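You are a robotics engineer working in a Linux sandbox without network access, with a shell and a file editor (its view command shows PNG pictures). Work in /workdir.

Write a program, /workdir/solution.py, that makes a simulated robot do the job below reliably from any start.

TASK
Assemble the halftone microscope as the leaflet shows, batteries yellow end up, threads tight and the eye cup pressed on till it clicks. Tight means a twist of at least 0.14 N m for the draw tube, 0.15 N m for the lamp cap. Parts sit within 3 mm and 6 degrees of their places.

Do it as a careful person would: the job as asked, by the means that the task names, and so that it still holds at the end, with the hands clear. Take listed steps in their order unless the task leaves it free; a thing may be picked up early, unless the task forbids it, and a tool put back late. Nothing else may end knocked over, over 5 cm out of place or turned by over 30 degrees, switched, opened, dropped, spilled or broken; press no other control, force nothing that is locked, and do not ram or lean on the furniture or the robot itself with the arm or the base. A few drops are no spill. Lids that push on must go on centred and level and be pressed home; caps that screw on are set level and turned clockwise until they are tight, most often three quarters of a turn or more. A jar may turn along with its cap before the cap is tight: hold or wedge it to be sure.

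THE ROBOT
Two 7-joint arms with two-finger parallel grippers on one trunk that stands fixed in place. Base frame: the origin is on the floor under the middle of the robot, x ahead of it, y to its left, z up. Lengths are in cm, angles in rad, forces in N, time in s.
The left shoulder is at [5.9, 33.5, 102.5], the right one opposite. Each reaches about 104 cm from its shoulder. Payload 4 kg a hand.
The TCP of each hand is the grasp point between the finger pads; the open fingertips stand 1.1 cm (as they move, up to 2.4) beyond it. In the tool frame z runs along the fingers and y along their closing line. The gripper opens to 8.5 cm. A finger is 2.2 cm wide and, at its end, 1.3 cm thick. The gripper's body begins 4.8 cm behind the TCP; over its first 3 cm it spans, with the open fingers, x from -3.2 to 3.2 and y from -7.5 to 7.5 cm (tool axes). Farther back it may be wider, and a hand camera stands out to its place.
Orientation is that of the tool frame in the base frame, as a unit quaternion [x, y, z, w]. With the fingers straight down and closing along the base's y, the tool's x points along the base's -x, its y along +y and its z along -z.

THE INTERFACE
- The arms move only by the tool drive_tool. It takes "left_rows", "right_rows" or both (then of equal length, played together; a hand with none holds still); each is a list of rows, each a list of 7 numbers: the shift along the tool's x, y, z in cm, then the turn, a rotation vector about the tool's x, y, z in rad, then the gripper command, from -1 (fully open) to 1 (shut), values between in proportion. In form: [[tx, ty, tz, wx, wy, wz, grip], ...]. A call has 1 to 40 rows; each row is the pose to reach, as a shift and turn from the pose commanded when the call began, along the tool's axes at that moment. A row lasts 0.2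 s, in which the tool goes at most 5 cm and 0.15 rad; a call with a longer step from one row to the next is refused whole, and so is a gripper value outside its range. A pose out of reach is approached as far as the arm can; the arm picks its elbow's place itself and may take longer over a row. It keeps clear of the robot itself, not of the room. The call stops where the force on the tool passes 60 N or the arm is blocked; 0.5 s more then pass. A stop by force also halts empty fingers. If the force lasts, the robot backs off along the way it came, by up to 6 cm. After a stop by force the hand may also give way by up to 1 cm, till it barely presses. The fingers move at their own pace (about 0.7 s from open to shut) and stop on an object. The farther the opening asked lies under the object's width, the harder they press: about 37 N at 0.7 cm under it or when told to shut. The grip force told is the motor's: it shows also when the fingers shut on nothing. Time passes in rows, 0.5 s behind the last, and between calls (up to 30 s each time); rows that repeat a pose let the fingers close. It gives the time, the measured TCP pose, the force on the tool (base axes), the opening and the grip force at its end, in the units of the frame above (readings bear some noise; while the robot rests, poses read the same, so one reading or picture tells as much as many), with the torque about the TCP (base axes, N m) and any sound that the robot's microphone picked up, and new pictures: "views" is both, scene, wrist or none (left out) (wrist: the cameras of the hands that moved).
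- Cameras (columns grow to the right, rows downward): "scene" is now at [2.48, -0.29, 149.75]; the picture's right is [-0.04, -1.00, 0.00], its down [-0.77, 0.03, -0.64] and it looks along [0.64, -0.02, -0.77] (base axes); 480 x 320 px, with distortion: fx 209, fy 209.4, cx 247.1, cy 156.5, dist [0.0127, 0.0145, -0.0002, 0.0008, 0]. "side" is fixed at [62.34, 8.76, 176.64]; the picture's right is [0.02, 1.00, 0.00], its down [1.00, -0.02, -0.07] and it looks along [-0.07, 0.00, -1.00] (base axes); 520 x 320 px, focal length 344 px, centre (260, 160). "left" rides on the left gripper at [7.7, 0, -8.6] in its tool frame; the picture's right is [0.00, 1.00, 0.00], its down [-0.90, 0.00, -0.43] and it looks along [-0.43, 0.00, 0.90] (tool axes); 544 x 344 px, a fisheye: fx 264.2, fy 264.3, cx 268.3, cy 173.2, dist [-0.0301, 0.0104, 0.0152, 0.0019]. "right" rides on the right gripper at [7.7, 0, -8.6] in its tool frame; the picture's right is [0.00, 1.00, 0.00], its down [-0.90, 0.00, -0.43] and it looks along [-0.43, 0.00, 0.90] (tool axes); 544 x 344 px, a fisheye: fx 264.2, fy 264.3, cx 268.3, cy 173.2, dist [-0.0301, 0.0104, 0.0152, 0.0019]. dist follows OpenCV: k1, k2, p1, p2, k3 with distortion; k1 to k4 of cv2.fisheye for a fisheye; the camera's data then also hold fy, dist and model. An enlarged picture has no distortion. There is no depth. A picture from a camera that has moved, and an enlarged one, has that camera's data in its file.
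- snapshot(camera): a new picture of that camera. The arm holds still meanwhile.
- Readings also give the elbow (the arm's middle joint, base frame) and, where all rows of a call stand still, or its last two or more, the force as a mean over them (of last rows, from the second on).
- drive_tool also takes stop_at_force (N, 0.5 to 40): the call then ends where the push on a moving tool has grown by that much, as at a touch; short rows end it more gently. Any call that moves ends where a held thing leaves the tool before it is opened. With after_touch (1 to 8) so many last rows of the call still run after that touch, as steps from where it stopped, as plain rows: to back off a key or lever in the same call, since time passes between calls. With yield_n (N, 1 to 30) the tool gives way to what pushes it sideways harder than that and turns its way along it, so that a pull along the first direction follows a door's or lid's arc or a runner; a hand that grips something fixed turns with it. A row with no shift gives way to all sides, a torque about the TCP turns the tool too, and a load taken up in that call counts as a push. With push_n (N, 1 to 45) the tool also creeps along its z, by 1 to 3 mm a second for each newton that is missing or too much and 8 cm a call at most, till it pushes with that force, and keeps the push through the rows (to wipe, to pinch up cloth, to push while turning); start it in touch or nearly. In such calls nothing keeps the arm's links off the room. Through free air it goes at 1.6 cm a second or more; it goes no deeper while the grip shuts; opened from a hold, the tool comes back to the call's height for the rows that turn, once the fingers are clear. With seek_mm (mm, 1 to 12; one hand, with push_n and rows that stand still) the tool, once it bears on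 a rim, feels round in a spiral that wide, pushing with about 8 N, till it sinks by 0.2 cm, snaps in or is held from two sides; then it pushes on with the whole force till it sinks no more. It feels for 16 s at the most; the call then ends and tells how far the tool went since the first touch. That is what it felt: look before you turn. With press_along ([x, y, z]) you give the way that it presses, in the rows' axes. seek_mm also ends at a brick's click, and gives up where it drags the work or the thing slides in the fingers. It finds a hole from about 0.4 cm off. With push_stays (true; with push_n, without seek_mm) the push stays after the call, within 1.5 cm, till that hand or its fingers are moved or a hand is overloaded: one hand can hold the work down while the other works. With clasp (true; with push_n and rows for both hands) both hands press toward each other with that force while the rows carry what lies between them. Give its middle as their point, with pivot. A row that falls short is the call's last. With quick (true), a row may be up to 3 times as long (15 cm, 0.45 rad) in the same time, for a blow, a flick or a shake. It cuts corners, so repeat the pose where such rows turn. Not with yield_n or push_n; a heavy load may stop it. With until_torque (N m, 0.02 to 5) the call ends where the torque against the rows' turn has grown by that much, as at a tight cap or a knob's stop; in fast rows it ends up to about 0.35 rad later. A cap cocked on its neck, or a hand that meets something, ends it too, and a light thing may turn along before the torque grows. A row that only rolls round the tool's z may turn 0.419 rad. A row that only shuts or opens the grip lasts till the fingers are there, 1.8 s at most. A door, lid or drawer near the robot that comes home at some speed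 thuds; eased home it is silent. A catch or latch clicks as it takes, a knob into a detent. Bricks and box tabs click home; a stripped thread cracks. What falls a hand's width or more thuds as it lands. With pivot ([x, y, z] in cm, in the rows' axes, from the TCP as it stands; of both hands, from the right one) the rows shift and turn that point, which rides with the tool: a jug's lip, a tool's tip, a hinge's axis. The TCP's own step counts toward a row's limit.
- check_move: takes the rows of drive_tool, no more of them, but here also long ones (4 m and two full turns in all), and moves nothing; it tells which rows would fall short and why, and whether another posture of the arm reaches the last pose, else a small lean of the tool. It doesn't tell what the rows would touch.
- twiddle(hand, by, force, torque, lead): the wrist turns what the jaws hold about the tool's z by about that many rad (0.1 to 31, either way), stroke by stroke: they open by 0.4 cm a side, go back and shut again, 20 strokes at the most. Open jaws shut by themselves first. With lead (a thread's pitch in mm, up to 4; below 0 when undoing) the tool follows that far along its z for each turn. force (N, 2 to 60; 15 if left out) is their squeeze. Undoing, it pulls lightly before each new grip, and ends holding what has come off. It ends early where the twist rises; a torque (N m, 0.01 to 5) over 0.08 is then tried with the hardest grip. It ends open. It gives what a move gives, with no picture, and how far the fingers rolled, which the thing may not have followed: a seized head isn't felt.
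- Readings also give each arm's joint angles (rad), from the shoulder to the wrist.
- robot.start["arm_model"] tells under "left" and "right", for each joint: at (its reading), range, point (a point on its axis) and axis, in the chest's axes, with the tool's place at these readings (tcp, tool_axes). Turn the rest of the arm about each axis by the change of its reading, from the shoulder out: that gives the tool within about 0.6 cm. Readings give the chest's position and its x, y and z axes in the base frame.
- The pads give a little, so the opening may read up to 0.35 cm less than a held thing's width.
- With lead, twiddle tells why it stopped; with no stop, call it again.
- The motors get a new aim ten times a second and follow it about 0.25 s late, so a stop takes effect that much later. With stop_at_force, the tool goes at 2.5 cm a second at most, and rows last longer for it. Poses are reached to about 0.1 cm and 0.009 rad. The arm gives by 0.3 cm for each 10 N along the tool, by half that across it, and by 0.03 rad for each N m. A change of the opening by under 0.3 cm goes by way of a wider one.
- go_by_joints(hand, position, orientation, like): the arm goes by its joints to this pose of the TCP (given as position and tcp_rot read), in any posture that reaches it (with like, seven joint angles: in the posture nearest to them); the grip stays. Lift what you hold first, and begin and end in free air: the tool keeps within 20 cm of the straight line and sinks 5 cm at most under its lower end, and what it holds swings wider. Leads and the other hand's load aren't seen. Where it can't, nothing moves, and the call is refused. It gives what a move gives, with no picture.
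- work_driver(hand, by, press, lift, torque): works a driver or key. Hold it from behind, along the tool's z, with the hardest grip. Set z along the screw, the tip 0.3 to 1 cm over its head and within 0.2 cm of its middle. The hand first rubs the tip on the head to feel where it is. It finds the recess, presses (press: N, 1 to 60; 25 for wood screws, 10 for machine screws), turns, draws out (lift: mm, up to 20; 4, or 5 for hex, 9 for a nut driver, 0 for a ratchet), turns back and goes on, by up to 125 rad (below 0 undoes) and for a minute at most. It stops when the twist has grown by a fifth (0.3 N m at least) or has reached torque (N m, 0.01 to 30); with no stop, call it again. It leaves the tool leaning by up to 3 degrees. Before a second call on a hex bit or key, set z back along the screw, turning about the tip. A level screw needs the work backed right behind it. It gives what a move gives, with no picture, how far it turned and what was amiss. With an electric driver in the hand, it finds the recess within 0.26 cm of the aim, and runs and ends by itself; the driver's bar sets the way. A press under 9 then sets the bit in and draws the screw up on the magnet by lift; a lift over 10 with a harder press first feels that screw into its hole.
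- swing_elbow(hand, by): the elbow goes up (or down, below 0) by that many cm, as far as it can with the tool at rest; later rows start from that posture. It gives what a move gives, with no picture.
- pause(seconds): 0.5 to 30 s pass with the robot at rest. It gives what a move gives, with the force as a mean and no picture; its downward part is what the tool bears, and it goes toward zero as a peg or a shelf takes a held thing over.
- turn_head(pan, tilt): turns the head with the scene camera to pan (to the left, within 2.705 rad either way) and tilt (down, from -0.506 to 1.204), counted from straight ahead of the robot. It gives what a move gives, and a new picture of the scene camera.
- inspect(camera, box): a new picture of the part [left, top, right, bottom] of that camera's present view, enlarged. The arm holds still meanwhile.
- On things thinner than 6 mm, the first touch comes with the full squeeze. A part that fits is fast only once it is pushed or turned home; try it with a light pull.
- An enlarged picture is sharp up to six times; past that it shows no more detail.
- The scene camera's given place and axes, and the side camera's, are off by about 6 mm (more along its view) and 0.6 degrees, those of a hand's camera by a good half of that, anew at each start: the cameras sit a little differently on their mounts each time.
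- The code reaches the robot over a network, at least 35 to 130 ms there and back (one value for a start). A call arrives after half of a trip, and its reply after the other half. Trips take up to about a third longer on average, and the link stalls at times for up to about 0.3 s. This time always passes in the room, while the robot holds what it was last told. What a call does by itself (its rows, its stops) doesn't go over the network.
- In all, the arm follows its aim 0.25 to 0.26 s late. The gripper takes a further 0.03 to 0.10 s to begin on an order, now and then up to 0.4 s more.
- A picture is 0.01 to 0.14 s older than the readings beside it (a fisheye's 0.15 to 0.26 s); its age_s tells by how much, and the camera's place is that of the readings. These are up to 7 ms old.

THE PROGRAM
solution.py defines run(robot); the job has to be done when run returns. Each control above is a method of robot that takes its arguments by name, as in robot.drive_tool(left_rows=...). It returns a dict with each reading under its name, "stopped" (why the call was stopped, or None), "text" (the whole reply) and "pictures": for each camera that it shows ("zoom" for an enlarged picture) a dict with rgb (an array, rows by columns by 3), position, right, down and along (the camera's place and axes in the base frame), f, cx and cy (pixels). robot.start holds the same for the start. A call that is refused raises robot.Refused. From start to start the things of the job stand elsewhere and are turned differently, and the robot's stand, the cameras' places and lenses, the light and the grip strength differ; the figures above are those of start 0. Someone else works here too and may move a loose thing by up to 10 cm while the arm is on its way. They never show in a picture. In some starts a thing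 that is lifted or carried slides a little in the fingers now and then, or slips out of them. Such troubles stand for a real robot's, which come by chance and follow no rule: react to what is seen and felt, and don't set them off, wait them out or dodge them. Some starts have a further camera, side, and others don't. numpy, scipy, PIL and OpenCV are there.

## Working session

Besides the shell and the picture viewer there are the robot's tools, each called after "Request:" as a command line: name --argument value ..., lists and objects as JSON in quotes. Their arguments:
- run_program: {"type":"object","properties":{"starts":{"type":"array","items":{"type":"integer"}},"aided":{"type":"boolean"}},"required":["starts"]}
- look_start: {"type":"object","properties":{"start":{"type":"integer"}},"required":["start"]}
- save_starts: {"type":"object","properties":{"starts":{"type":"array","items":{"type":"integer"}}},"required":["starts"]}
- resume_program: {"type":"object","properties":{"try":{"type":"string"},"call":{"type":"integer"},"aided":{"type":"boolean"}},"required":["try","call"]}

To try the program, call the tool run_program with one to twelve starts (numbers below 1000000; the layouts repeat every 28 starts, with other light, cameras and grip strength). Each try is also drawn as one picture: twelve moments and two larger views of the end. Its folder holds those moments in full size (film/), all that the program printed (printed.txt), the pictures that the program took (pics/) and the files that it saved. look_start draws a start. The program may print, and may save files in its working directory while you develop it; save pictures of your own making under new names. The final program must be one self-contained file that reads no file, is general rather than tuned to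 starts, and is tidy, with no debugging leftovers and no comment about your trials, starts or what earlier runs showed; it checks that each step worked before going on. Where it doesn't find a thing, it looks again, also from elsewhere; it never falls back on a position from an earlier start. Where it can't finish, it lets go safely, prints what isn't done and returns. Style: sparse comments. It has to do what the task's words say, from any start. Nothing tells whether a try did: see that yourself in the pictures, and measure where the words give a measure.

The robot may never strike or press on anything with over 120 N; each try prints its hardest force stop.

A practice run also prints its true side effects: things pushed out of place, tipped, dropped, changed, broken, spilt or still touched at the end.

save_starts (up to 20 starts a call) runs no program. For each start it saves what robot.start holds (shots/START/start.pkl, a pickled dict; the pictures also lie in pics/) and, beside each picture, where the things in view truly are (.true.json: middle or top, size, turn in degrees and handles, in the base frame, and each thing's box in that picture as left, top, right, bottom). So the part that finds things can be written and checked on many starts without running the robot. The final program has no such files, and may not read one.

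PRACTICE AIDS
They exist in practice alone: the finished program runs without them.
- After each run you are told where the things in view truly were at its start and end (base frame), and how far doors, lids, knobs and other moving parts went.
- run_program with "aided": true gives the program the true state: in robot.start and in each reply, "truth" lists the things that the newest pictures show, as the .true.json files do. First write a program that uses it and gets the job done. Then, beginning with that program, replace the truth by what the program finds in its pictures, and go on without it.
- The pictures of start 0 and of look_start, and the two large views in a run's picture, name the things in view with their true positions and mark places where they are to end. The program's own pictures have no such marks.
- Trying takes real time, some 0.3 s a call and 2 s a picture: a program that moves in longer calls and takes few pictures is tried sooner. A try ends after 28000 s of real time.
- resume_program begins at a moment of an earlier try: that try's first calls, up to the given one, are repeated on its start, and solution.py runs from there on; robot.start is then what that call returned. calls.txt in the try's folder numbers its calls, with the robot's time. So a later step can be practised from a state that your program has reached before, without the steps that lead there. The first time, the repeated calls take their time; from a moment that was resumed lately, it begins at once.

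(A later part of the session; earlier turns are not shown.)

View /workdir/v/a.png

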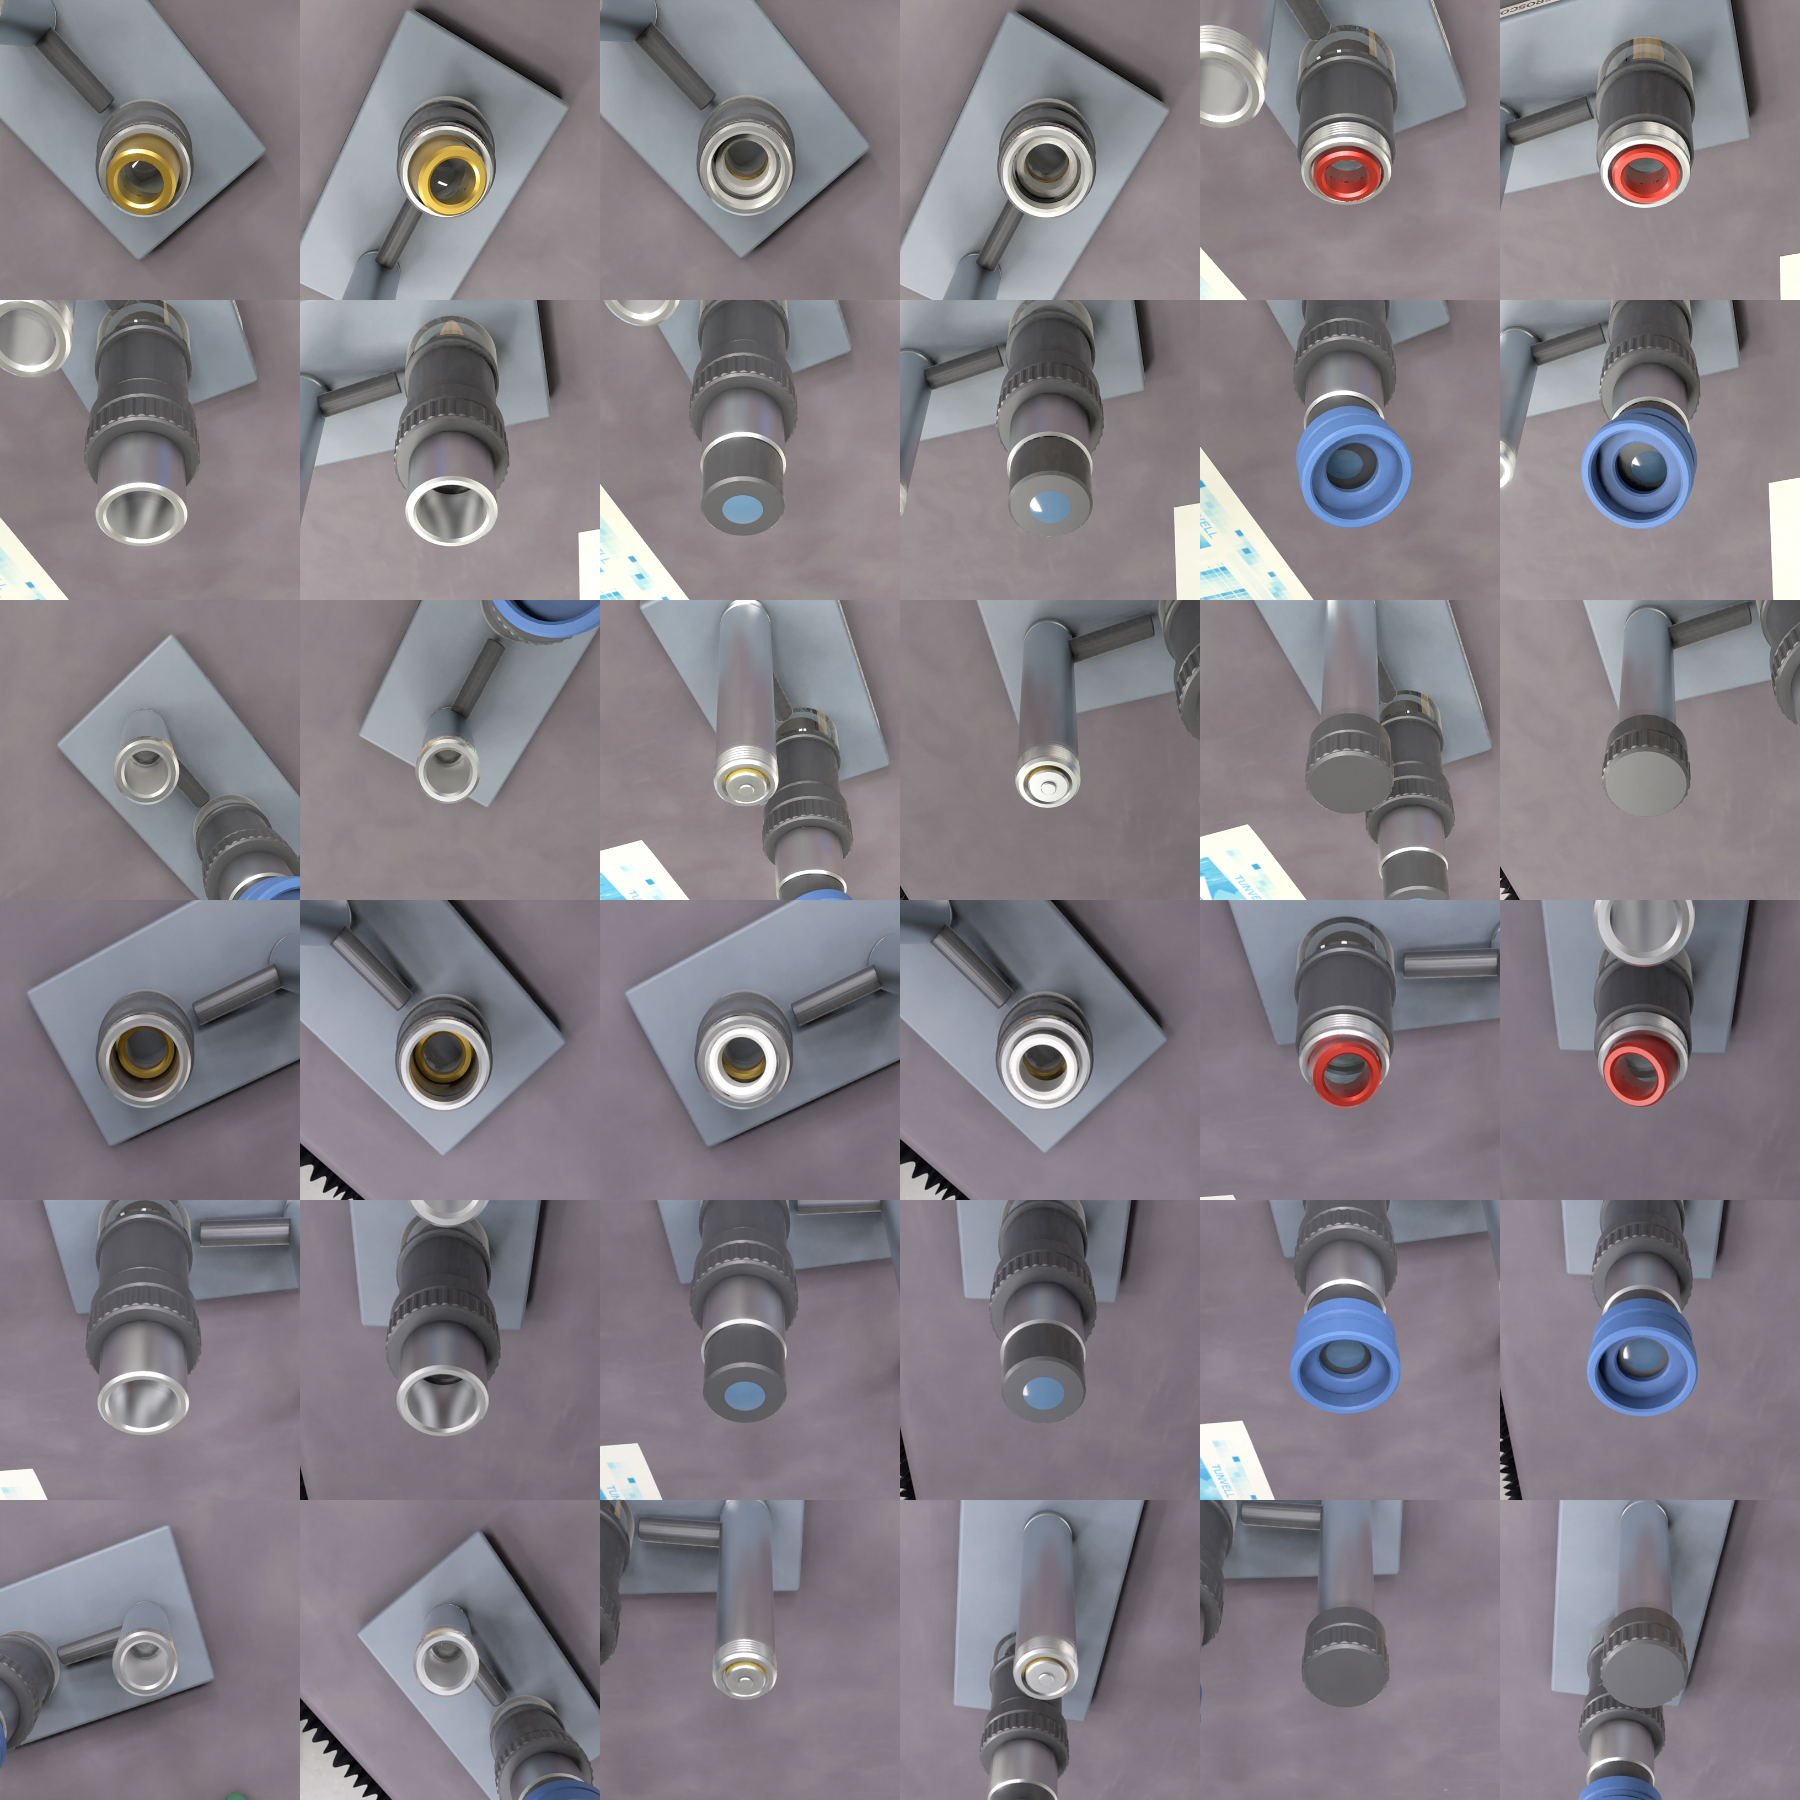

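View /workdir/v/b.png

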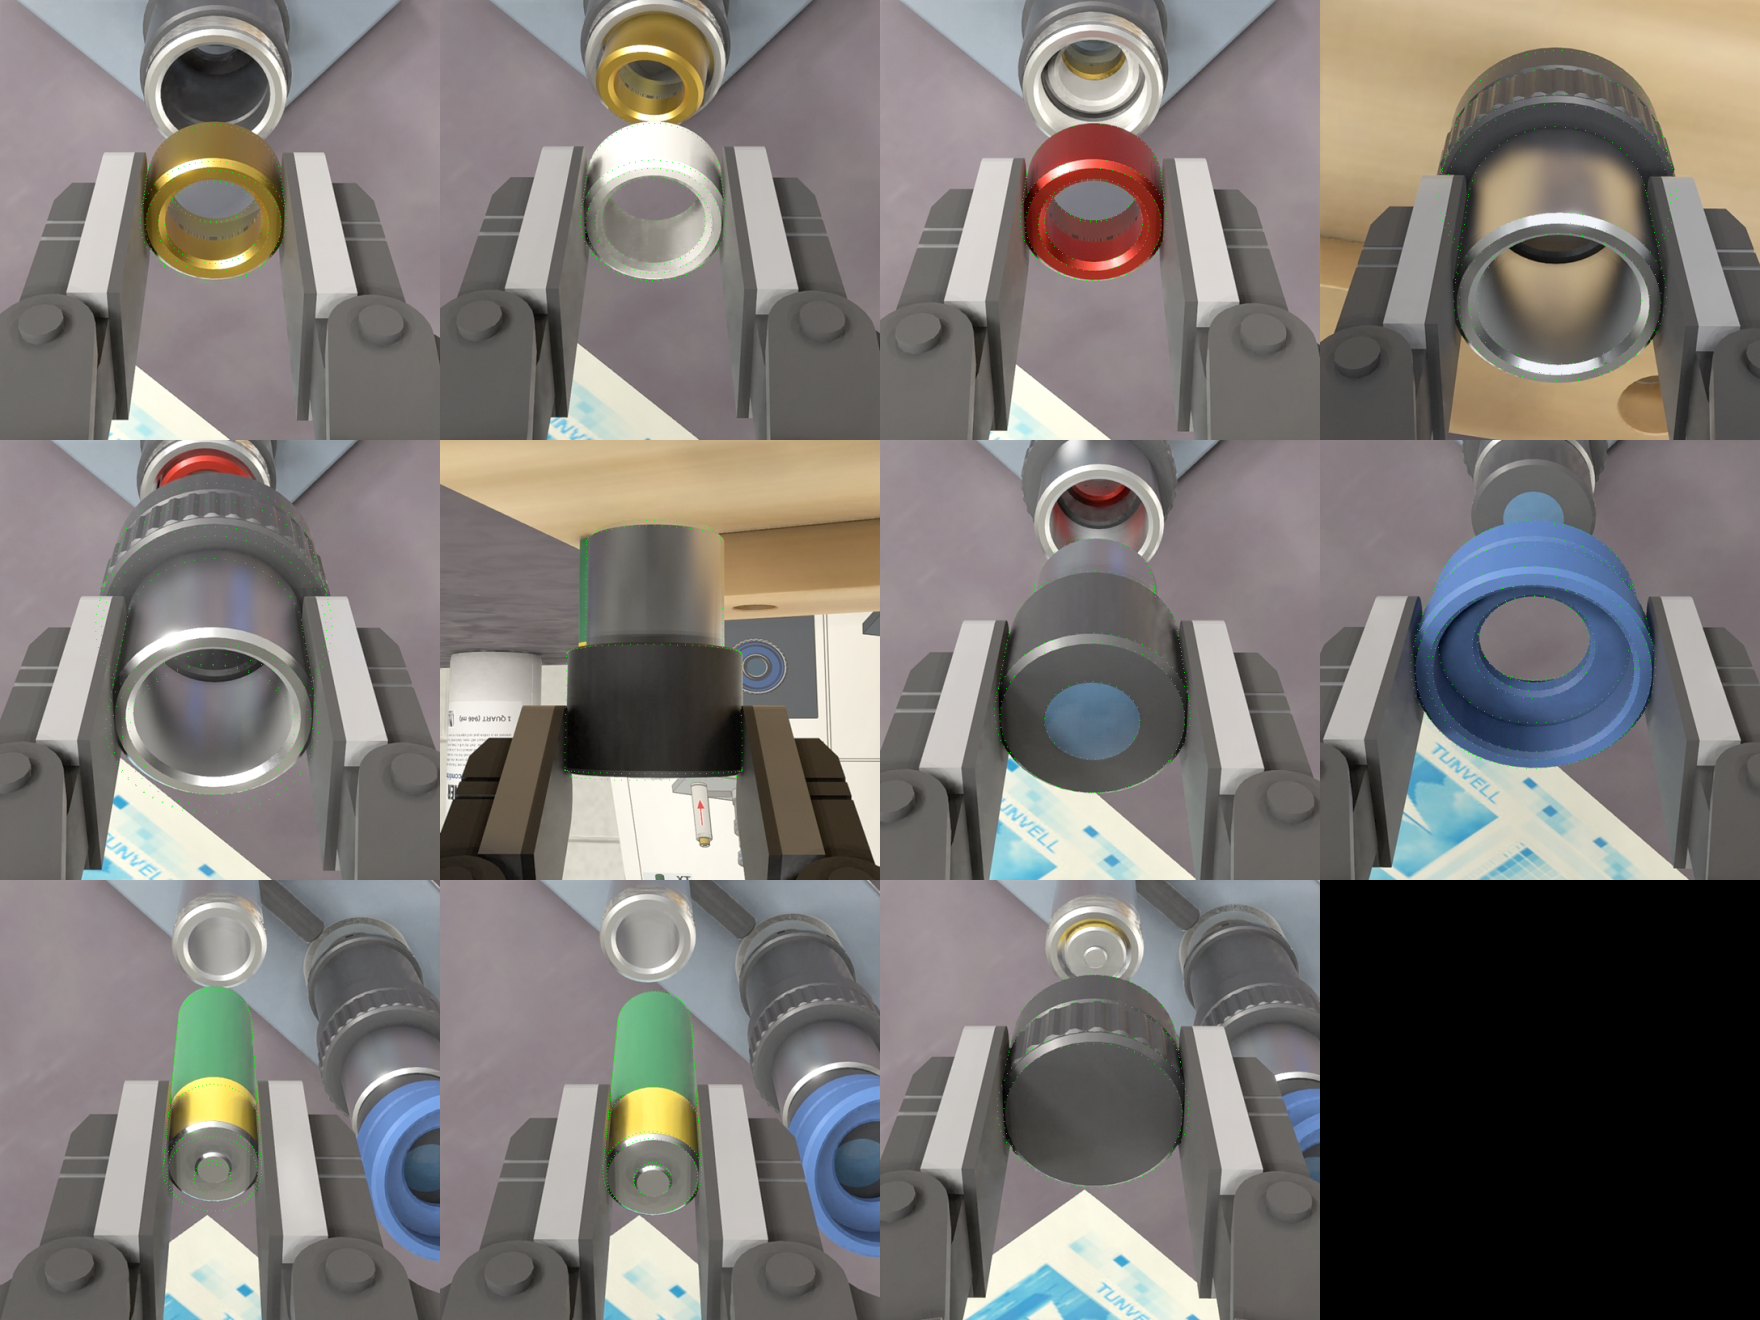

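```bash
cd /workdir && ls && wc -l src/*.py && cat mk.sh && cat src/00_head.py src/10_shapes.py src/20_view.py
```

```text
__pycache__
dev
mk.sh
mont.py
pics
runs
shots
solution.py
src
src_bak1
src_old
start0
tr.py
v
   74 src/00_head.py
  201 src/10_shapes.py
  132 src/20_view.py
  202 src/25_match.py
  211 src/27_room.py
  156 src/30_hand.py
  143 src/40_plan.py
  297 src/50_job.py
 1416 total
#!/bin/bash
cat src/*.py "$@" > solution.py && python -m py_compile solution.py && wc -l solution.py
"""Assembles the halftone microscope. Lengths in cm, angles in rad, forces in N."""
from dataclasses import dataclass, field
from functools import cache
from itertools import product

import cv2
import numpy as np
from scipy import fft
from scipy.optimize import least_squares, linear_sum_assignment
from scipy.spatial.transform import Rotation

UP = np.array([0.0, 0.0, 1.0])


class Trouble(Exception):
    """A step went wrong in a way that another try may mend."""


def unit(v):
    return v / np.linalg.norm(v, axis=-1, keepdims=True)


def turn(rotvec):
    return Rotation.from_rotvec(rotvec).as_matrix()


def rotvec(matrix):
    return Rotation.from_matrix(matrix).as_rotvec()


def heading(angle):
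    return np.stack([np.cos(angle), np.sin(angle), np.zeros_like(angle)], axis=-1)


def angle_between(a, b):
    return float(np.arctan2(np.linalg.norm(np.cross(a, b)), a @ b))


def swing(a, b):
    """The shortest rotation that takes direction a to direction b."""
    hinge = np.cross(a, b)
    if np.linalg.norm(hinge) < 1e-9:
        hinge = np.cross(a, [0.6, 0.8, 0.0])
    return turn(unit(hinge) * angle_between(a, b))


@dataclass
class Pose:
    p: np.ndarray
    R: np.ndarray = field(default_factory=lambda: np.eye(3))

    @property
    def axis(self):
        return self.R[:, 2]

    def __mul__(self, other):
        return Pose(self.p + self.R @ other.p, self.R @ other.R)

    def inverse(self):
        return Pose(-self.R.T @ self.p, self.R.T)

    def to_base(self, points):
        return points @ self.R.T + self.p

    def to_own(self, points):
        return (points - self.p) @ self.R

    def shifted(self, by):
        return Pose(self.p + by, self.R)

    def toward(self, other, share):
        return Pose(self.p + share * (other.p - self.p), self.R @ turn(share * rotvec(self.R.T @ other.R)))


# ---------------------------------------------------------------- shapes

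class Solid:
    """A shape in its own frame, with the origin at its middle."""

    def edges(self, eye):
        """Points and tangents of the edges that show from the eye."""
        points, tangents = self.all_edges(eye)
        keep = ~self.hides(points, eye)
        return points[keep], tangents[keep]

    def patches(self, eye):
        """Points of the painted faces that show from the eye, and the area that each takes up there, by paint."""
        points, normals, paints = self.skin
        areas = (normals * unit(eye - points)).sum(axis=1)
        keep = areas > 0.1 * np.linalg.norm(normals, axis=1)
        keep[keep] = ~self.hides(points[keep], eye)
        return {paint: (points[keep & (paints == paint)], areas[keep & (paints == paint)])
                for paint in np.unique(paints[keep]) if paint}


def joined(groups):
    return [np.concatenate(column) for column in zip(*groups)]


def circle(radius, step):
    return heading(np.linspace(0, 2 * np.pi, int(2 * np.pi * radius / step) + 1, endpoint=False))


class Lathed(Solid):
    """A solid of revolution about z. Corners are (radius, height, paint of the face that follows)."""

    GRID = 50

    def __init__(self, *corners):
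        self.outline = np.array([c[:2] for c in corners], float)
        self.radius, self.height = self.outline.max(axis=0)
        self.outline[:, 1] -= self.height / 2
        self.size = float(np.hypot(2 * self.radius, self.height))
        self.step, self.paints = self.radius / 12, {c[2] for c in corners if len(c) > 2}
        cells = self.cells(*self.outline.T)
        section = cv2.fillPoly(np.zeros(cells.max(axis=0)[::-1] + 3, np.uint8), [cells], 1)
        self.section = cv2.erode(section, np.ones((3, 3), np.uint8)) > 0
        self.radii = (section * np.arange(section.shape[1])).max(axis=1) / self.GRID
        rims, skin, self.walls = [], [], []
        for corner, a, b in zip(corners, self.outline, np.roll(self.outline, -1, axis=0)):
            if a[0] > 0:
                out = circle(a[0], self.step)
                rims.append((a[0] * out + a[1] * UP, np.cross(UP, out)))
            if a[0] == b[0] and b[1] > a[1] + 0.25:
                self.walls.append((a[0], np.arange(a[1] + self.step / 2, b[1], self.step)[:, None] * UP))
            count = int(np.linalg.norm(b - a) / (2 * self.step)) + 1
            for r, z in a + (np.arange(count)[:, None] + 0.5) / count * (b - a):
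                out = circle(r, 2 * self.step)
                normals = ((b - a)[1] * out - (b - a)[0] * UP) * 2 * np.pi * r / len(out) / count
                skin.append((r * out + z * UP, normals, np.full(len(out), (*corner, "")[2])))
        self.rims, self.skin = joined(rims), joined(skin)

    def cells(self, r, z):
        return np.rint(np.stack([r, z + self.height / 2 + 0.04], axis=-1) * self.GRID).astype(np.int32)

    def edges(self, eye):
        spin, edges, _ = self.aspect(eye)
        return [vectors @ spin.T for vectors in edges]

    def patches(self, eye):
        spin, _, patches = self.aspect(eye)
        return {paint: (points @ spin.T, areas) for paint, (points, areas) in patches.items()}

    def aspect(self, eye):
        """The shape looks the same all round, so what shows is worked out once for each tilt and distance."""
        tilt, distance = np.arctan2(np.hypot(*eye[:2]), eye[2]), np.linalg.norm(eye)
        return turn(np.arctan2(eye[1], eye[0]) * UP), *self.showing(round(tilt * 25) / 25, round(np.log(distance) * 5) / 5)

    @cache
    def showing(self, tilt, log_distance):
        eye = np.exp(log_distance) * np.array([np.sin(tilt), 0, np.cos(tilt)])
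        return super().edges(eye), super().patches(eye)

    def all_edges(self, eye):
        edges, away = [self.rims], np.hypot(*eye[:2])
        for (r, along), side in product(self.walls, (-1, 1)):
            if away > r + 1:
                limb = heading(np.arctan2(eye[1], eye[0]) + side * np.arccos(r / away))
                edges.append((r * limb + along, np.tile(UP, (len(along), 1))))
        return joined(edges)

    def hides(self, points, eye):
        sight = unit(eye - points)
        start = np.maximum(-(points * sight).sum(axis=1) - self.size / 2, 0)
        ray = points[:, None] + (start[:, None] + np.r_[0.04:0.6:0.06, 0.6:self.size:0.18])[..., None] * sight[:, None]
        cells = np.clip(self.cells(np.hypot(ray[..., 0], ray[..., 1]), ray[..., 2]),
                        0, np.array(self.section.shape[::-1]) - 1)
        return self.section[cells[..., 1], cells[..., 0]].any(axis=1)

    def distance(self, points):
        """To the cylinder that holds the shape."""
        return box_distance(np.c_[np.hypot(points[:, 0], points[:, 1]), points[:, 2]], [self.radius, self.height / 2])

    def width_at(self, heights):
        return 2 * self.radii[self.cells(0 * heights, heights)[:, 1]]

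    def depth(self, axis):
        """How far the lowest point lies under the middle when the shape's axis points that way."""
        return float((self.outline[:, 0] * np.hypot(*axis[:2]) - self.outline[:, 1] * axis[2]).max())


def box_distance(points, half):
    beyond = np.abs(points) - half
    return np.linalg.norm(np.maximum(beyond, 0), axis=-1) + np.minimum(beyond.max(axis=-1), 0)


def box_points(low, high, step):
    """Points on a box's faces, and for each how many faces it is on."""
    lines = [np.linspace(a, b, int((b - a) / step) + 2) for a, b in zip(low, high)]
    points = np.stack(np.meshgrid(*lines), axis=-1).reshape(-1, 3)
    outer = (points == low) | (points == high)
    return points[outer.any(axis=1)], outer[outer.any(axis=1)]


class Block(Solid):
    def __init__(self, size, paint):
        self.half = np.array(size) / 2
        points, outer = box_points(-self.half, self.half, 0.3)
        on_edge = outer.sum(axis=1) == 2
        self.lines = points[on_edge], 1.0 * ~outer[on_edge]
        points, outer = box_points(-self.half, self.half, 0.7)
        on_face = outer.sum(axis=1) == 1
        self.skin = points[on_face], 0.5 * (np.sign(points) * outer)[on_face], np.full(on_face.sum(), paint)

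    def all_edges(self, eye):
        return self.lines

    def hides(self, points, eye):
        sight = eye - points + 1e-9
        a, b = ((side * (self.half - 0.02) - points) / sight for side in (-1, 1))
        return np.maximum(np.minimum(a, b).max(axis=1), 0) < np.maximum(a, b).min(axis=1)

    def distance(self, points):
        return box_distance(points, self.half)


class Body(Solid):
    """Upright shapes fixed together, each at its offset. The origin is under the middle, on the table."""

    def __init__(self, size, *members):
        self.size, self.members = size, [(shape, np.array(at, float)) for shape, at in members]
        self.skin = joined((shape.skin[0] + at, *shape.skin[1:]) for shape, at in self.members)

    def with_part(self, shape, at):
        return Body(self.size, *self.members, (shape, at))

    def all_edges(self, eye):
        edges = [(shape.edges(eye - at), at) for shape, at in self.members]
        return joined((points + at, tangents) for (points, tangents), at in edges)

    def hides(self, points, eye):
        return np.any([shape.hides(points - at, eye - at) for shape, at in self.members], axis=0)

    def distance(self, points):
        return np.min([shape.distance(points - at) for shape, at in self.members], axis=0)


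class Fitted(Solid):
    """A shape that sits at an offset in a body, which hides some of it."""

    def __init__(self, shape, body, at):
        self.shape, self.body, self.at = shape, body, at
        self.size, self.skin, self.all_edges = shape.size, shape.skin, shape.edges

    def hides(self, points, eye):
        return self.shape.hides(points, eye) | self.body.hides(points + self.at, eye + self.at)


def ring(paint, bore):
    return Lathed((bore, 0.1), (bore + 0.1, 0, paint), (1.1, 0), (1.195, 0.1, paint), (1.195, 1.3), (1.1, 1.4, paint),
                  (bore + 0.1, 1.4), (bore, 1.3))


RINGS = LENS, SPACER, SCALE = ring("gold", 0.8), ring("white", 0.85), ring("red", 0.8)
DRAW_TUBE = Lathed((1.7, 0, "black"), (1.9, 0), (1.98, 0.08, "black"), (1.98, 0.98), (2.05, 1.06, "black"), (2.05, 2.1),
                   (1.94, 2.22, "black"), (1.53, 2.22), (1.53, 4.68), (1.44, 4.8, "chrome"), (1.28, 4.8), (1.18, 4.69),
                   (1.18, 1.06), (1.7, 1.06))
EYEPIECE = Lathed((0, 0, "chrome"), (1.04, 0), (1.14, 0.11, "chrome"), (1.14, 2.0), (1.44, 2.0, "black"), (1.44, 3.9), (1.35, 4.0, "black"),
                  (0.7, 4.0, "glass"), (0, 4.0))
EYE_CUP = Lathed((1.47, 0.08), (1.55, 0, "blue"), (1.77, 0), (1.85, 0.08, "blue"), (1.87, 0.74), (1.77, 0.85),
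                 (1.91, 1.0), (1.95, 1.2, "blue"), (1.95, 1.9), (1.87, 2.0, "blue"), (1.68, 2.0), (1.61, 1.88, "blue"),
                 (1.61, 1.15, "blue"), (1.03, 1.2), (0.95, 1.1), (0.95, 0.85, "blue"), (1.47, 0.85, "blue"))
BATTERY = Lathed((0, 0, "chrome"), (0.65, 0), (0.71, 0.06, "green"), (0.71, 3.58, "yellow"), (0.71, 4.82), (0.65, 4.9, "chrome"),
                 (0.26, 4.92), (0.26, 5.0), (0, 5.0))
LAMP_CAP = Lathed((1.2, 0, "black"), (1.44, 0), (1.5, 0.06, "black"), (1.5, 0.95, "black"), (1.52, 1.95),
                  (1.4, 2.1, "black"), (0, 2.1), (0, 1.2, "black"), (1.2, 1.2))
BARREL = Lathed((1.232, 0), (2.0, 0), (2.0, 2.5), (1.9, 2.6), (1.8, 2.6, "black"), (1.8, 5.5), (1.71, 5.6), (1.6, 5.6),
                (1.6, 6.5), (1.5, 6.6), (1.332, 6.6), (1.232, 6.5))
LAMP_TUBE = Lathed((0.752, 0), (1.1, 0), (1.1, 9.8), (1.12, 10.5), (1.015, 10.6), (0.852, 10.6), (0.752, 10.5))

BARREL_X, LAMP_X = -2.8, 4.2
STAND = Body(18, (Block((13.6, 8, 1), "steel"), (0, 0, 0.5)), (BARREL, (BARREL_X, 0, 4.3)), (LAMP_TUBE, (LAMP_X, 0, 6.3)))
BOARD = Body(37, (Block((21, 30, 0.9), "wood"), (0, 0, 0.45)), (Block((5, 27, 2.2), "wood"), (6.5, 0, 2.0)))


# ---------------------------------------------------------------- pictures

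CAMERA = Pose(np.array([7.66, 0.0, -8.605]), turn([0, -0.4435, 0]) @ turn(UP * np.pi / 2))


@dataclass
class Lens:
    """What has been learnt about a hand camera: errors of its mount and its told place, and the tablecloth's tone."""
    mount: Pose = field(default_factory=lambda: Pose(np.zeros(3)))
    offset: np.ndarray = field(default_factory=lambda: np.zeros(3))
    cloth: np.ndarray = field(default_factory=lambda: np.array([0.086, 0.068, 4.53]))
    play: float = 0.35

    @property
    def known(self):
        return self.play < 0.15


class View:
    """An enlarged picture, which is a plain pinhole view."""

    def __init__(self, picture, lens):
        self.rgb, self.lens = picture["rgb"], lens
        axes = np.array([picture["right"], picture["down"], picture["along"]], float).T
        self.told = Pose(np.array(picture["position"], float), Rotation.from_matrix(axes).as_matrix())
        self.f, self.centre = picture["f"], np.array([picture["cx"], picture["cy"]]) - 0.5
        self.level = self.rgb.astype(np.float32) + 10
        self.log = np.log(self.level)

    @property
    def camera(self):
        return self.told.shifted(-self.lens.offset) * self.lens.mount

    @property
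    def tool(self):
        return self.told.shifted(-self.lens.offset) * CAMERA.inverse()

    def project(self, points):
        local = self.camera.to_own(points)
        return self.f * local[..., :2] / np.maximum(local[..., 2:], 0.1) + self.centre

    def inside(self, pixels, margin=2):
        return ((pixels > margin) & (pixels < np.array(self.rgb.shape[1::-1]) - 1 - margin)).all(axis=-1)

    def shows(self, points, margin=2):
        """Whether the points lie in the picture and clear of the open fingers."""
        ahead = self.tool.to_own(points) - CAMERA.p
        return self.inside(self.project(points), margin) & (ahead[..., 0] > -0.66 * ahead[..., 2])

    def scale(self, point):
        return self.f / self.camera.to_own(point)[2]

    def outline(self, shape, pose):
        """The shape's edges here: points in the base frame, their pixels and the normals there."""
        points, tangents = shape.edges(pose.to_own(self.camera.p))
        points, ahead = pose.to_base(points), pose.to_base(points + 1e-3 * tangents)
        pixels = self.project(points)
        return points, pixels, unit(self.project(ahead) - pixels + 1e-12)[:, ::-1] * [1, -1]

    def nearest_edges(self, pixels, normals, reach):
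        """How far along each normal the picture has an edge, and how clear that edge is."""
        blur = max(0.8, reach / 5)
        low = np.maximum(pixels.min(axis=0) - 3 * reach - 4, 0).astype(int)
        high = (pixels.max(axis=0) + 3 * reach + 4).astype(int)
        image = cv2.GaussianBlur(self.level[low[1]:high[1], low[0]:high[0]], (0, 0), blur)
        offsets = np.linspace(-1.2 * reach, 1.2 * reach, 25)
        line = pixels[:, None] - low + offsets[:, None] * normals[:, None]

        def slope(step):
            ahead, behind = (sample(image, line + s * step[:, None]) for s in (blur, -blur))
            return np.linalg.norm(ahead - behind, axis=-1)

        across = slope(normals)
        middle = across[:, 1:-1]
        peaks = (middle >= across[:, 2:]) & (middle > across[:, :-2])
        clear = np.maximum(across - slope(normals[:, ::-1] * [1, -1]), 0) / (sample(image, line).mean(axis=-1) + 10)
        clear = clear[:, 1:-1]
        clear = peaks * clear ** 2 / (clear ** 2 + 0.07 ** 2)
        best = np.argmax(clear * np.exp(-(offsets[1:-1] / reach) ** 2), axis=1)
        rows = np.arange(len(best))
        a, b, c = (across[rows, best + k] for k in range(3))
        found = offsets[best + 1] + (offsets[1] - offsets[0]) * 0.5 * (a - c) / np.minimum(a - 2 * b + c, -1e-6)
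        return np.clip(found, -2 * reach, 2 * reach), clear[rows, best]


def sample(image, pixels):
    pixels = pixels.astype(np.float32)
    return cv2.remap(image, pixels[..., 0], pixels[..., 1], cv2.INTER_LINEAR, borderMode=cv2.BORDER_REPLICATE)


FREE = np.array([1, 1, 1, 0.3, 0.3, 0.3])
LEVEL = np.array([1, 1, 1, 1e-5, 1e-5, 0.3])
SLIDING = np.array([1, 1, 1e-3, 1e-5, 1e-5, 0.3])
MOUNT_SLACK = np.repeat([0.3, 0.006], 3)


def edge_equations(view, shape, pose, reach, free_mount):
    """Linear equations, in cm, for a shift and turn of the pose and of the camera's mount, with their weights."""
    points, pixels, normals = view.outline(shape, pose)
    points, pixels, normals = (values[view.inside(pixels)] for values in (points, pixels, normals))
    if not len(points):
        return np.zeros((0, 12)), *np.zeros((3, 0))
    scale = view.scale(points.mean(axis=0))
    found, clear = view.nearest_edges(pixels, normals, max(reach * scale, 2.0))
    local = view.camera.to_own(points)
    slope = np.c_[normals, -(normals * local[:, :2]).sum(axis=1) / local[:, 2]] * view.f / local[:, 2:] / scale
    in_base = slope @ view.camera.R.T
    terms = np.c_[in_base, np.cross(points - pose.p, in_base), -np.c_[slope, np.cross(local, slope)] * free_mount]
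    return terms, found / scale, clear, clear * np.exp(-(found / max(0.04 * scale, 1)) ** 2)


def refine(views, shape, pose, slack=FREE, reaches=(0.25, 0.2, 0.14, 0.1, 0.07, 0.05, 0.05), lens=None, axes=np.eye(3)):
    """Draws the pose onto the pictures' edges, and with it the mount of the lens, if one is given.

    The slack counts along and about the axes. Gives the pose and the share of its edges that were met."""
    frames = np.kron(np.eye(4), axes)
    stiffness = frames @ np.diag(np.r_[slack, MOUNT_SLACK] ** -2.0) @ frames.T
    moved = np.zeros(12)
    for reach in reaches:
        terms, found, clear, met = joined(edge_equations(view, shape, pose, reach, view.lens is lens) for view in views)
        step = np.zeros(12)
        for _ in range(4):
            weight = clear / (1 + ((found - terms @ step) / (0.3 * reach)) ** 2) / 0.1 ** 2
            step = np.linalg.solve(terms.T @ (terms * weight[:, None]) + stiffness,
                                   terms.T @ (weight * found) - stiffness @ moved)
        moved += step
        pose = Pose(pose.p + step[:3], turn(step[3:6]) @ pose.R)
        if lens:
            lens.mount = lens.mount * Pose(step[6:9], turn(step[9:]))
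    return pose, met.sum() / max(len(met), 1)
```

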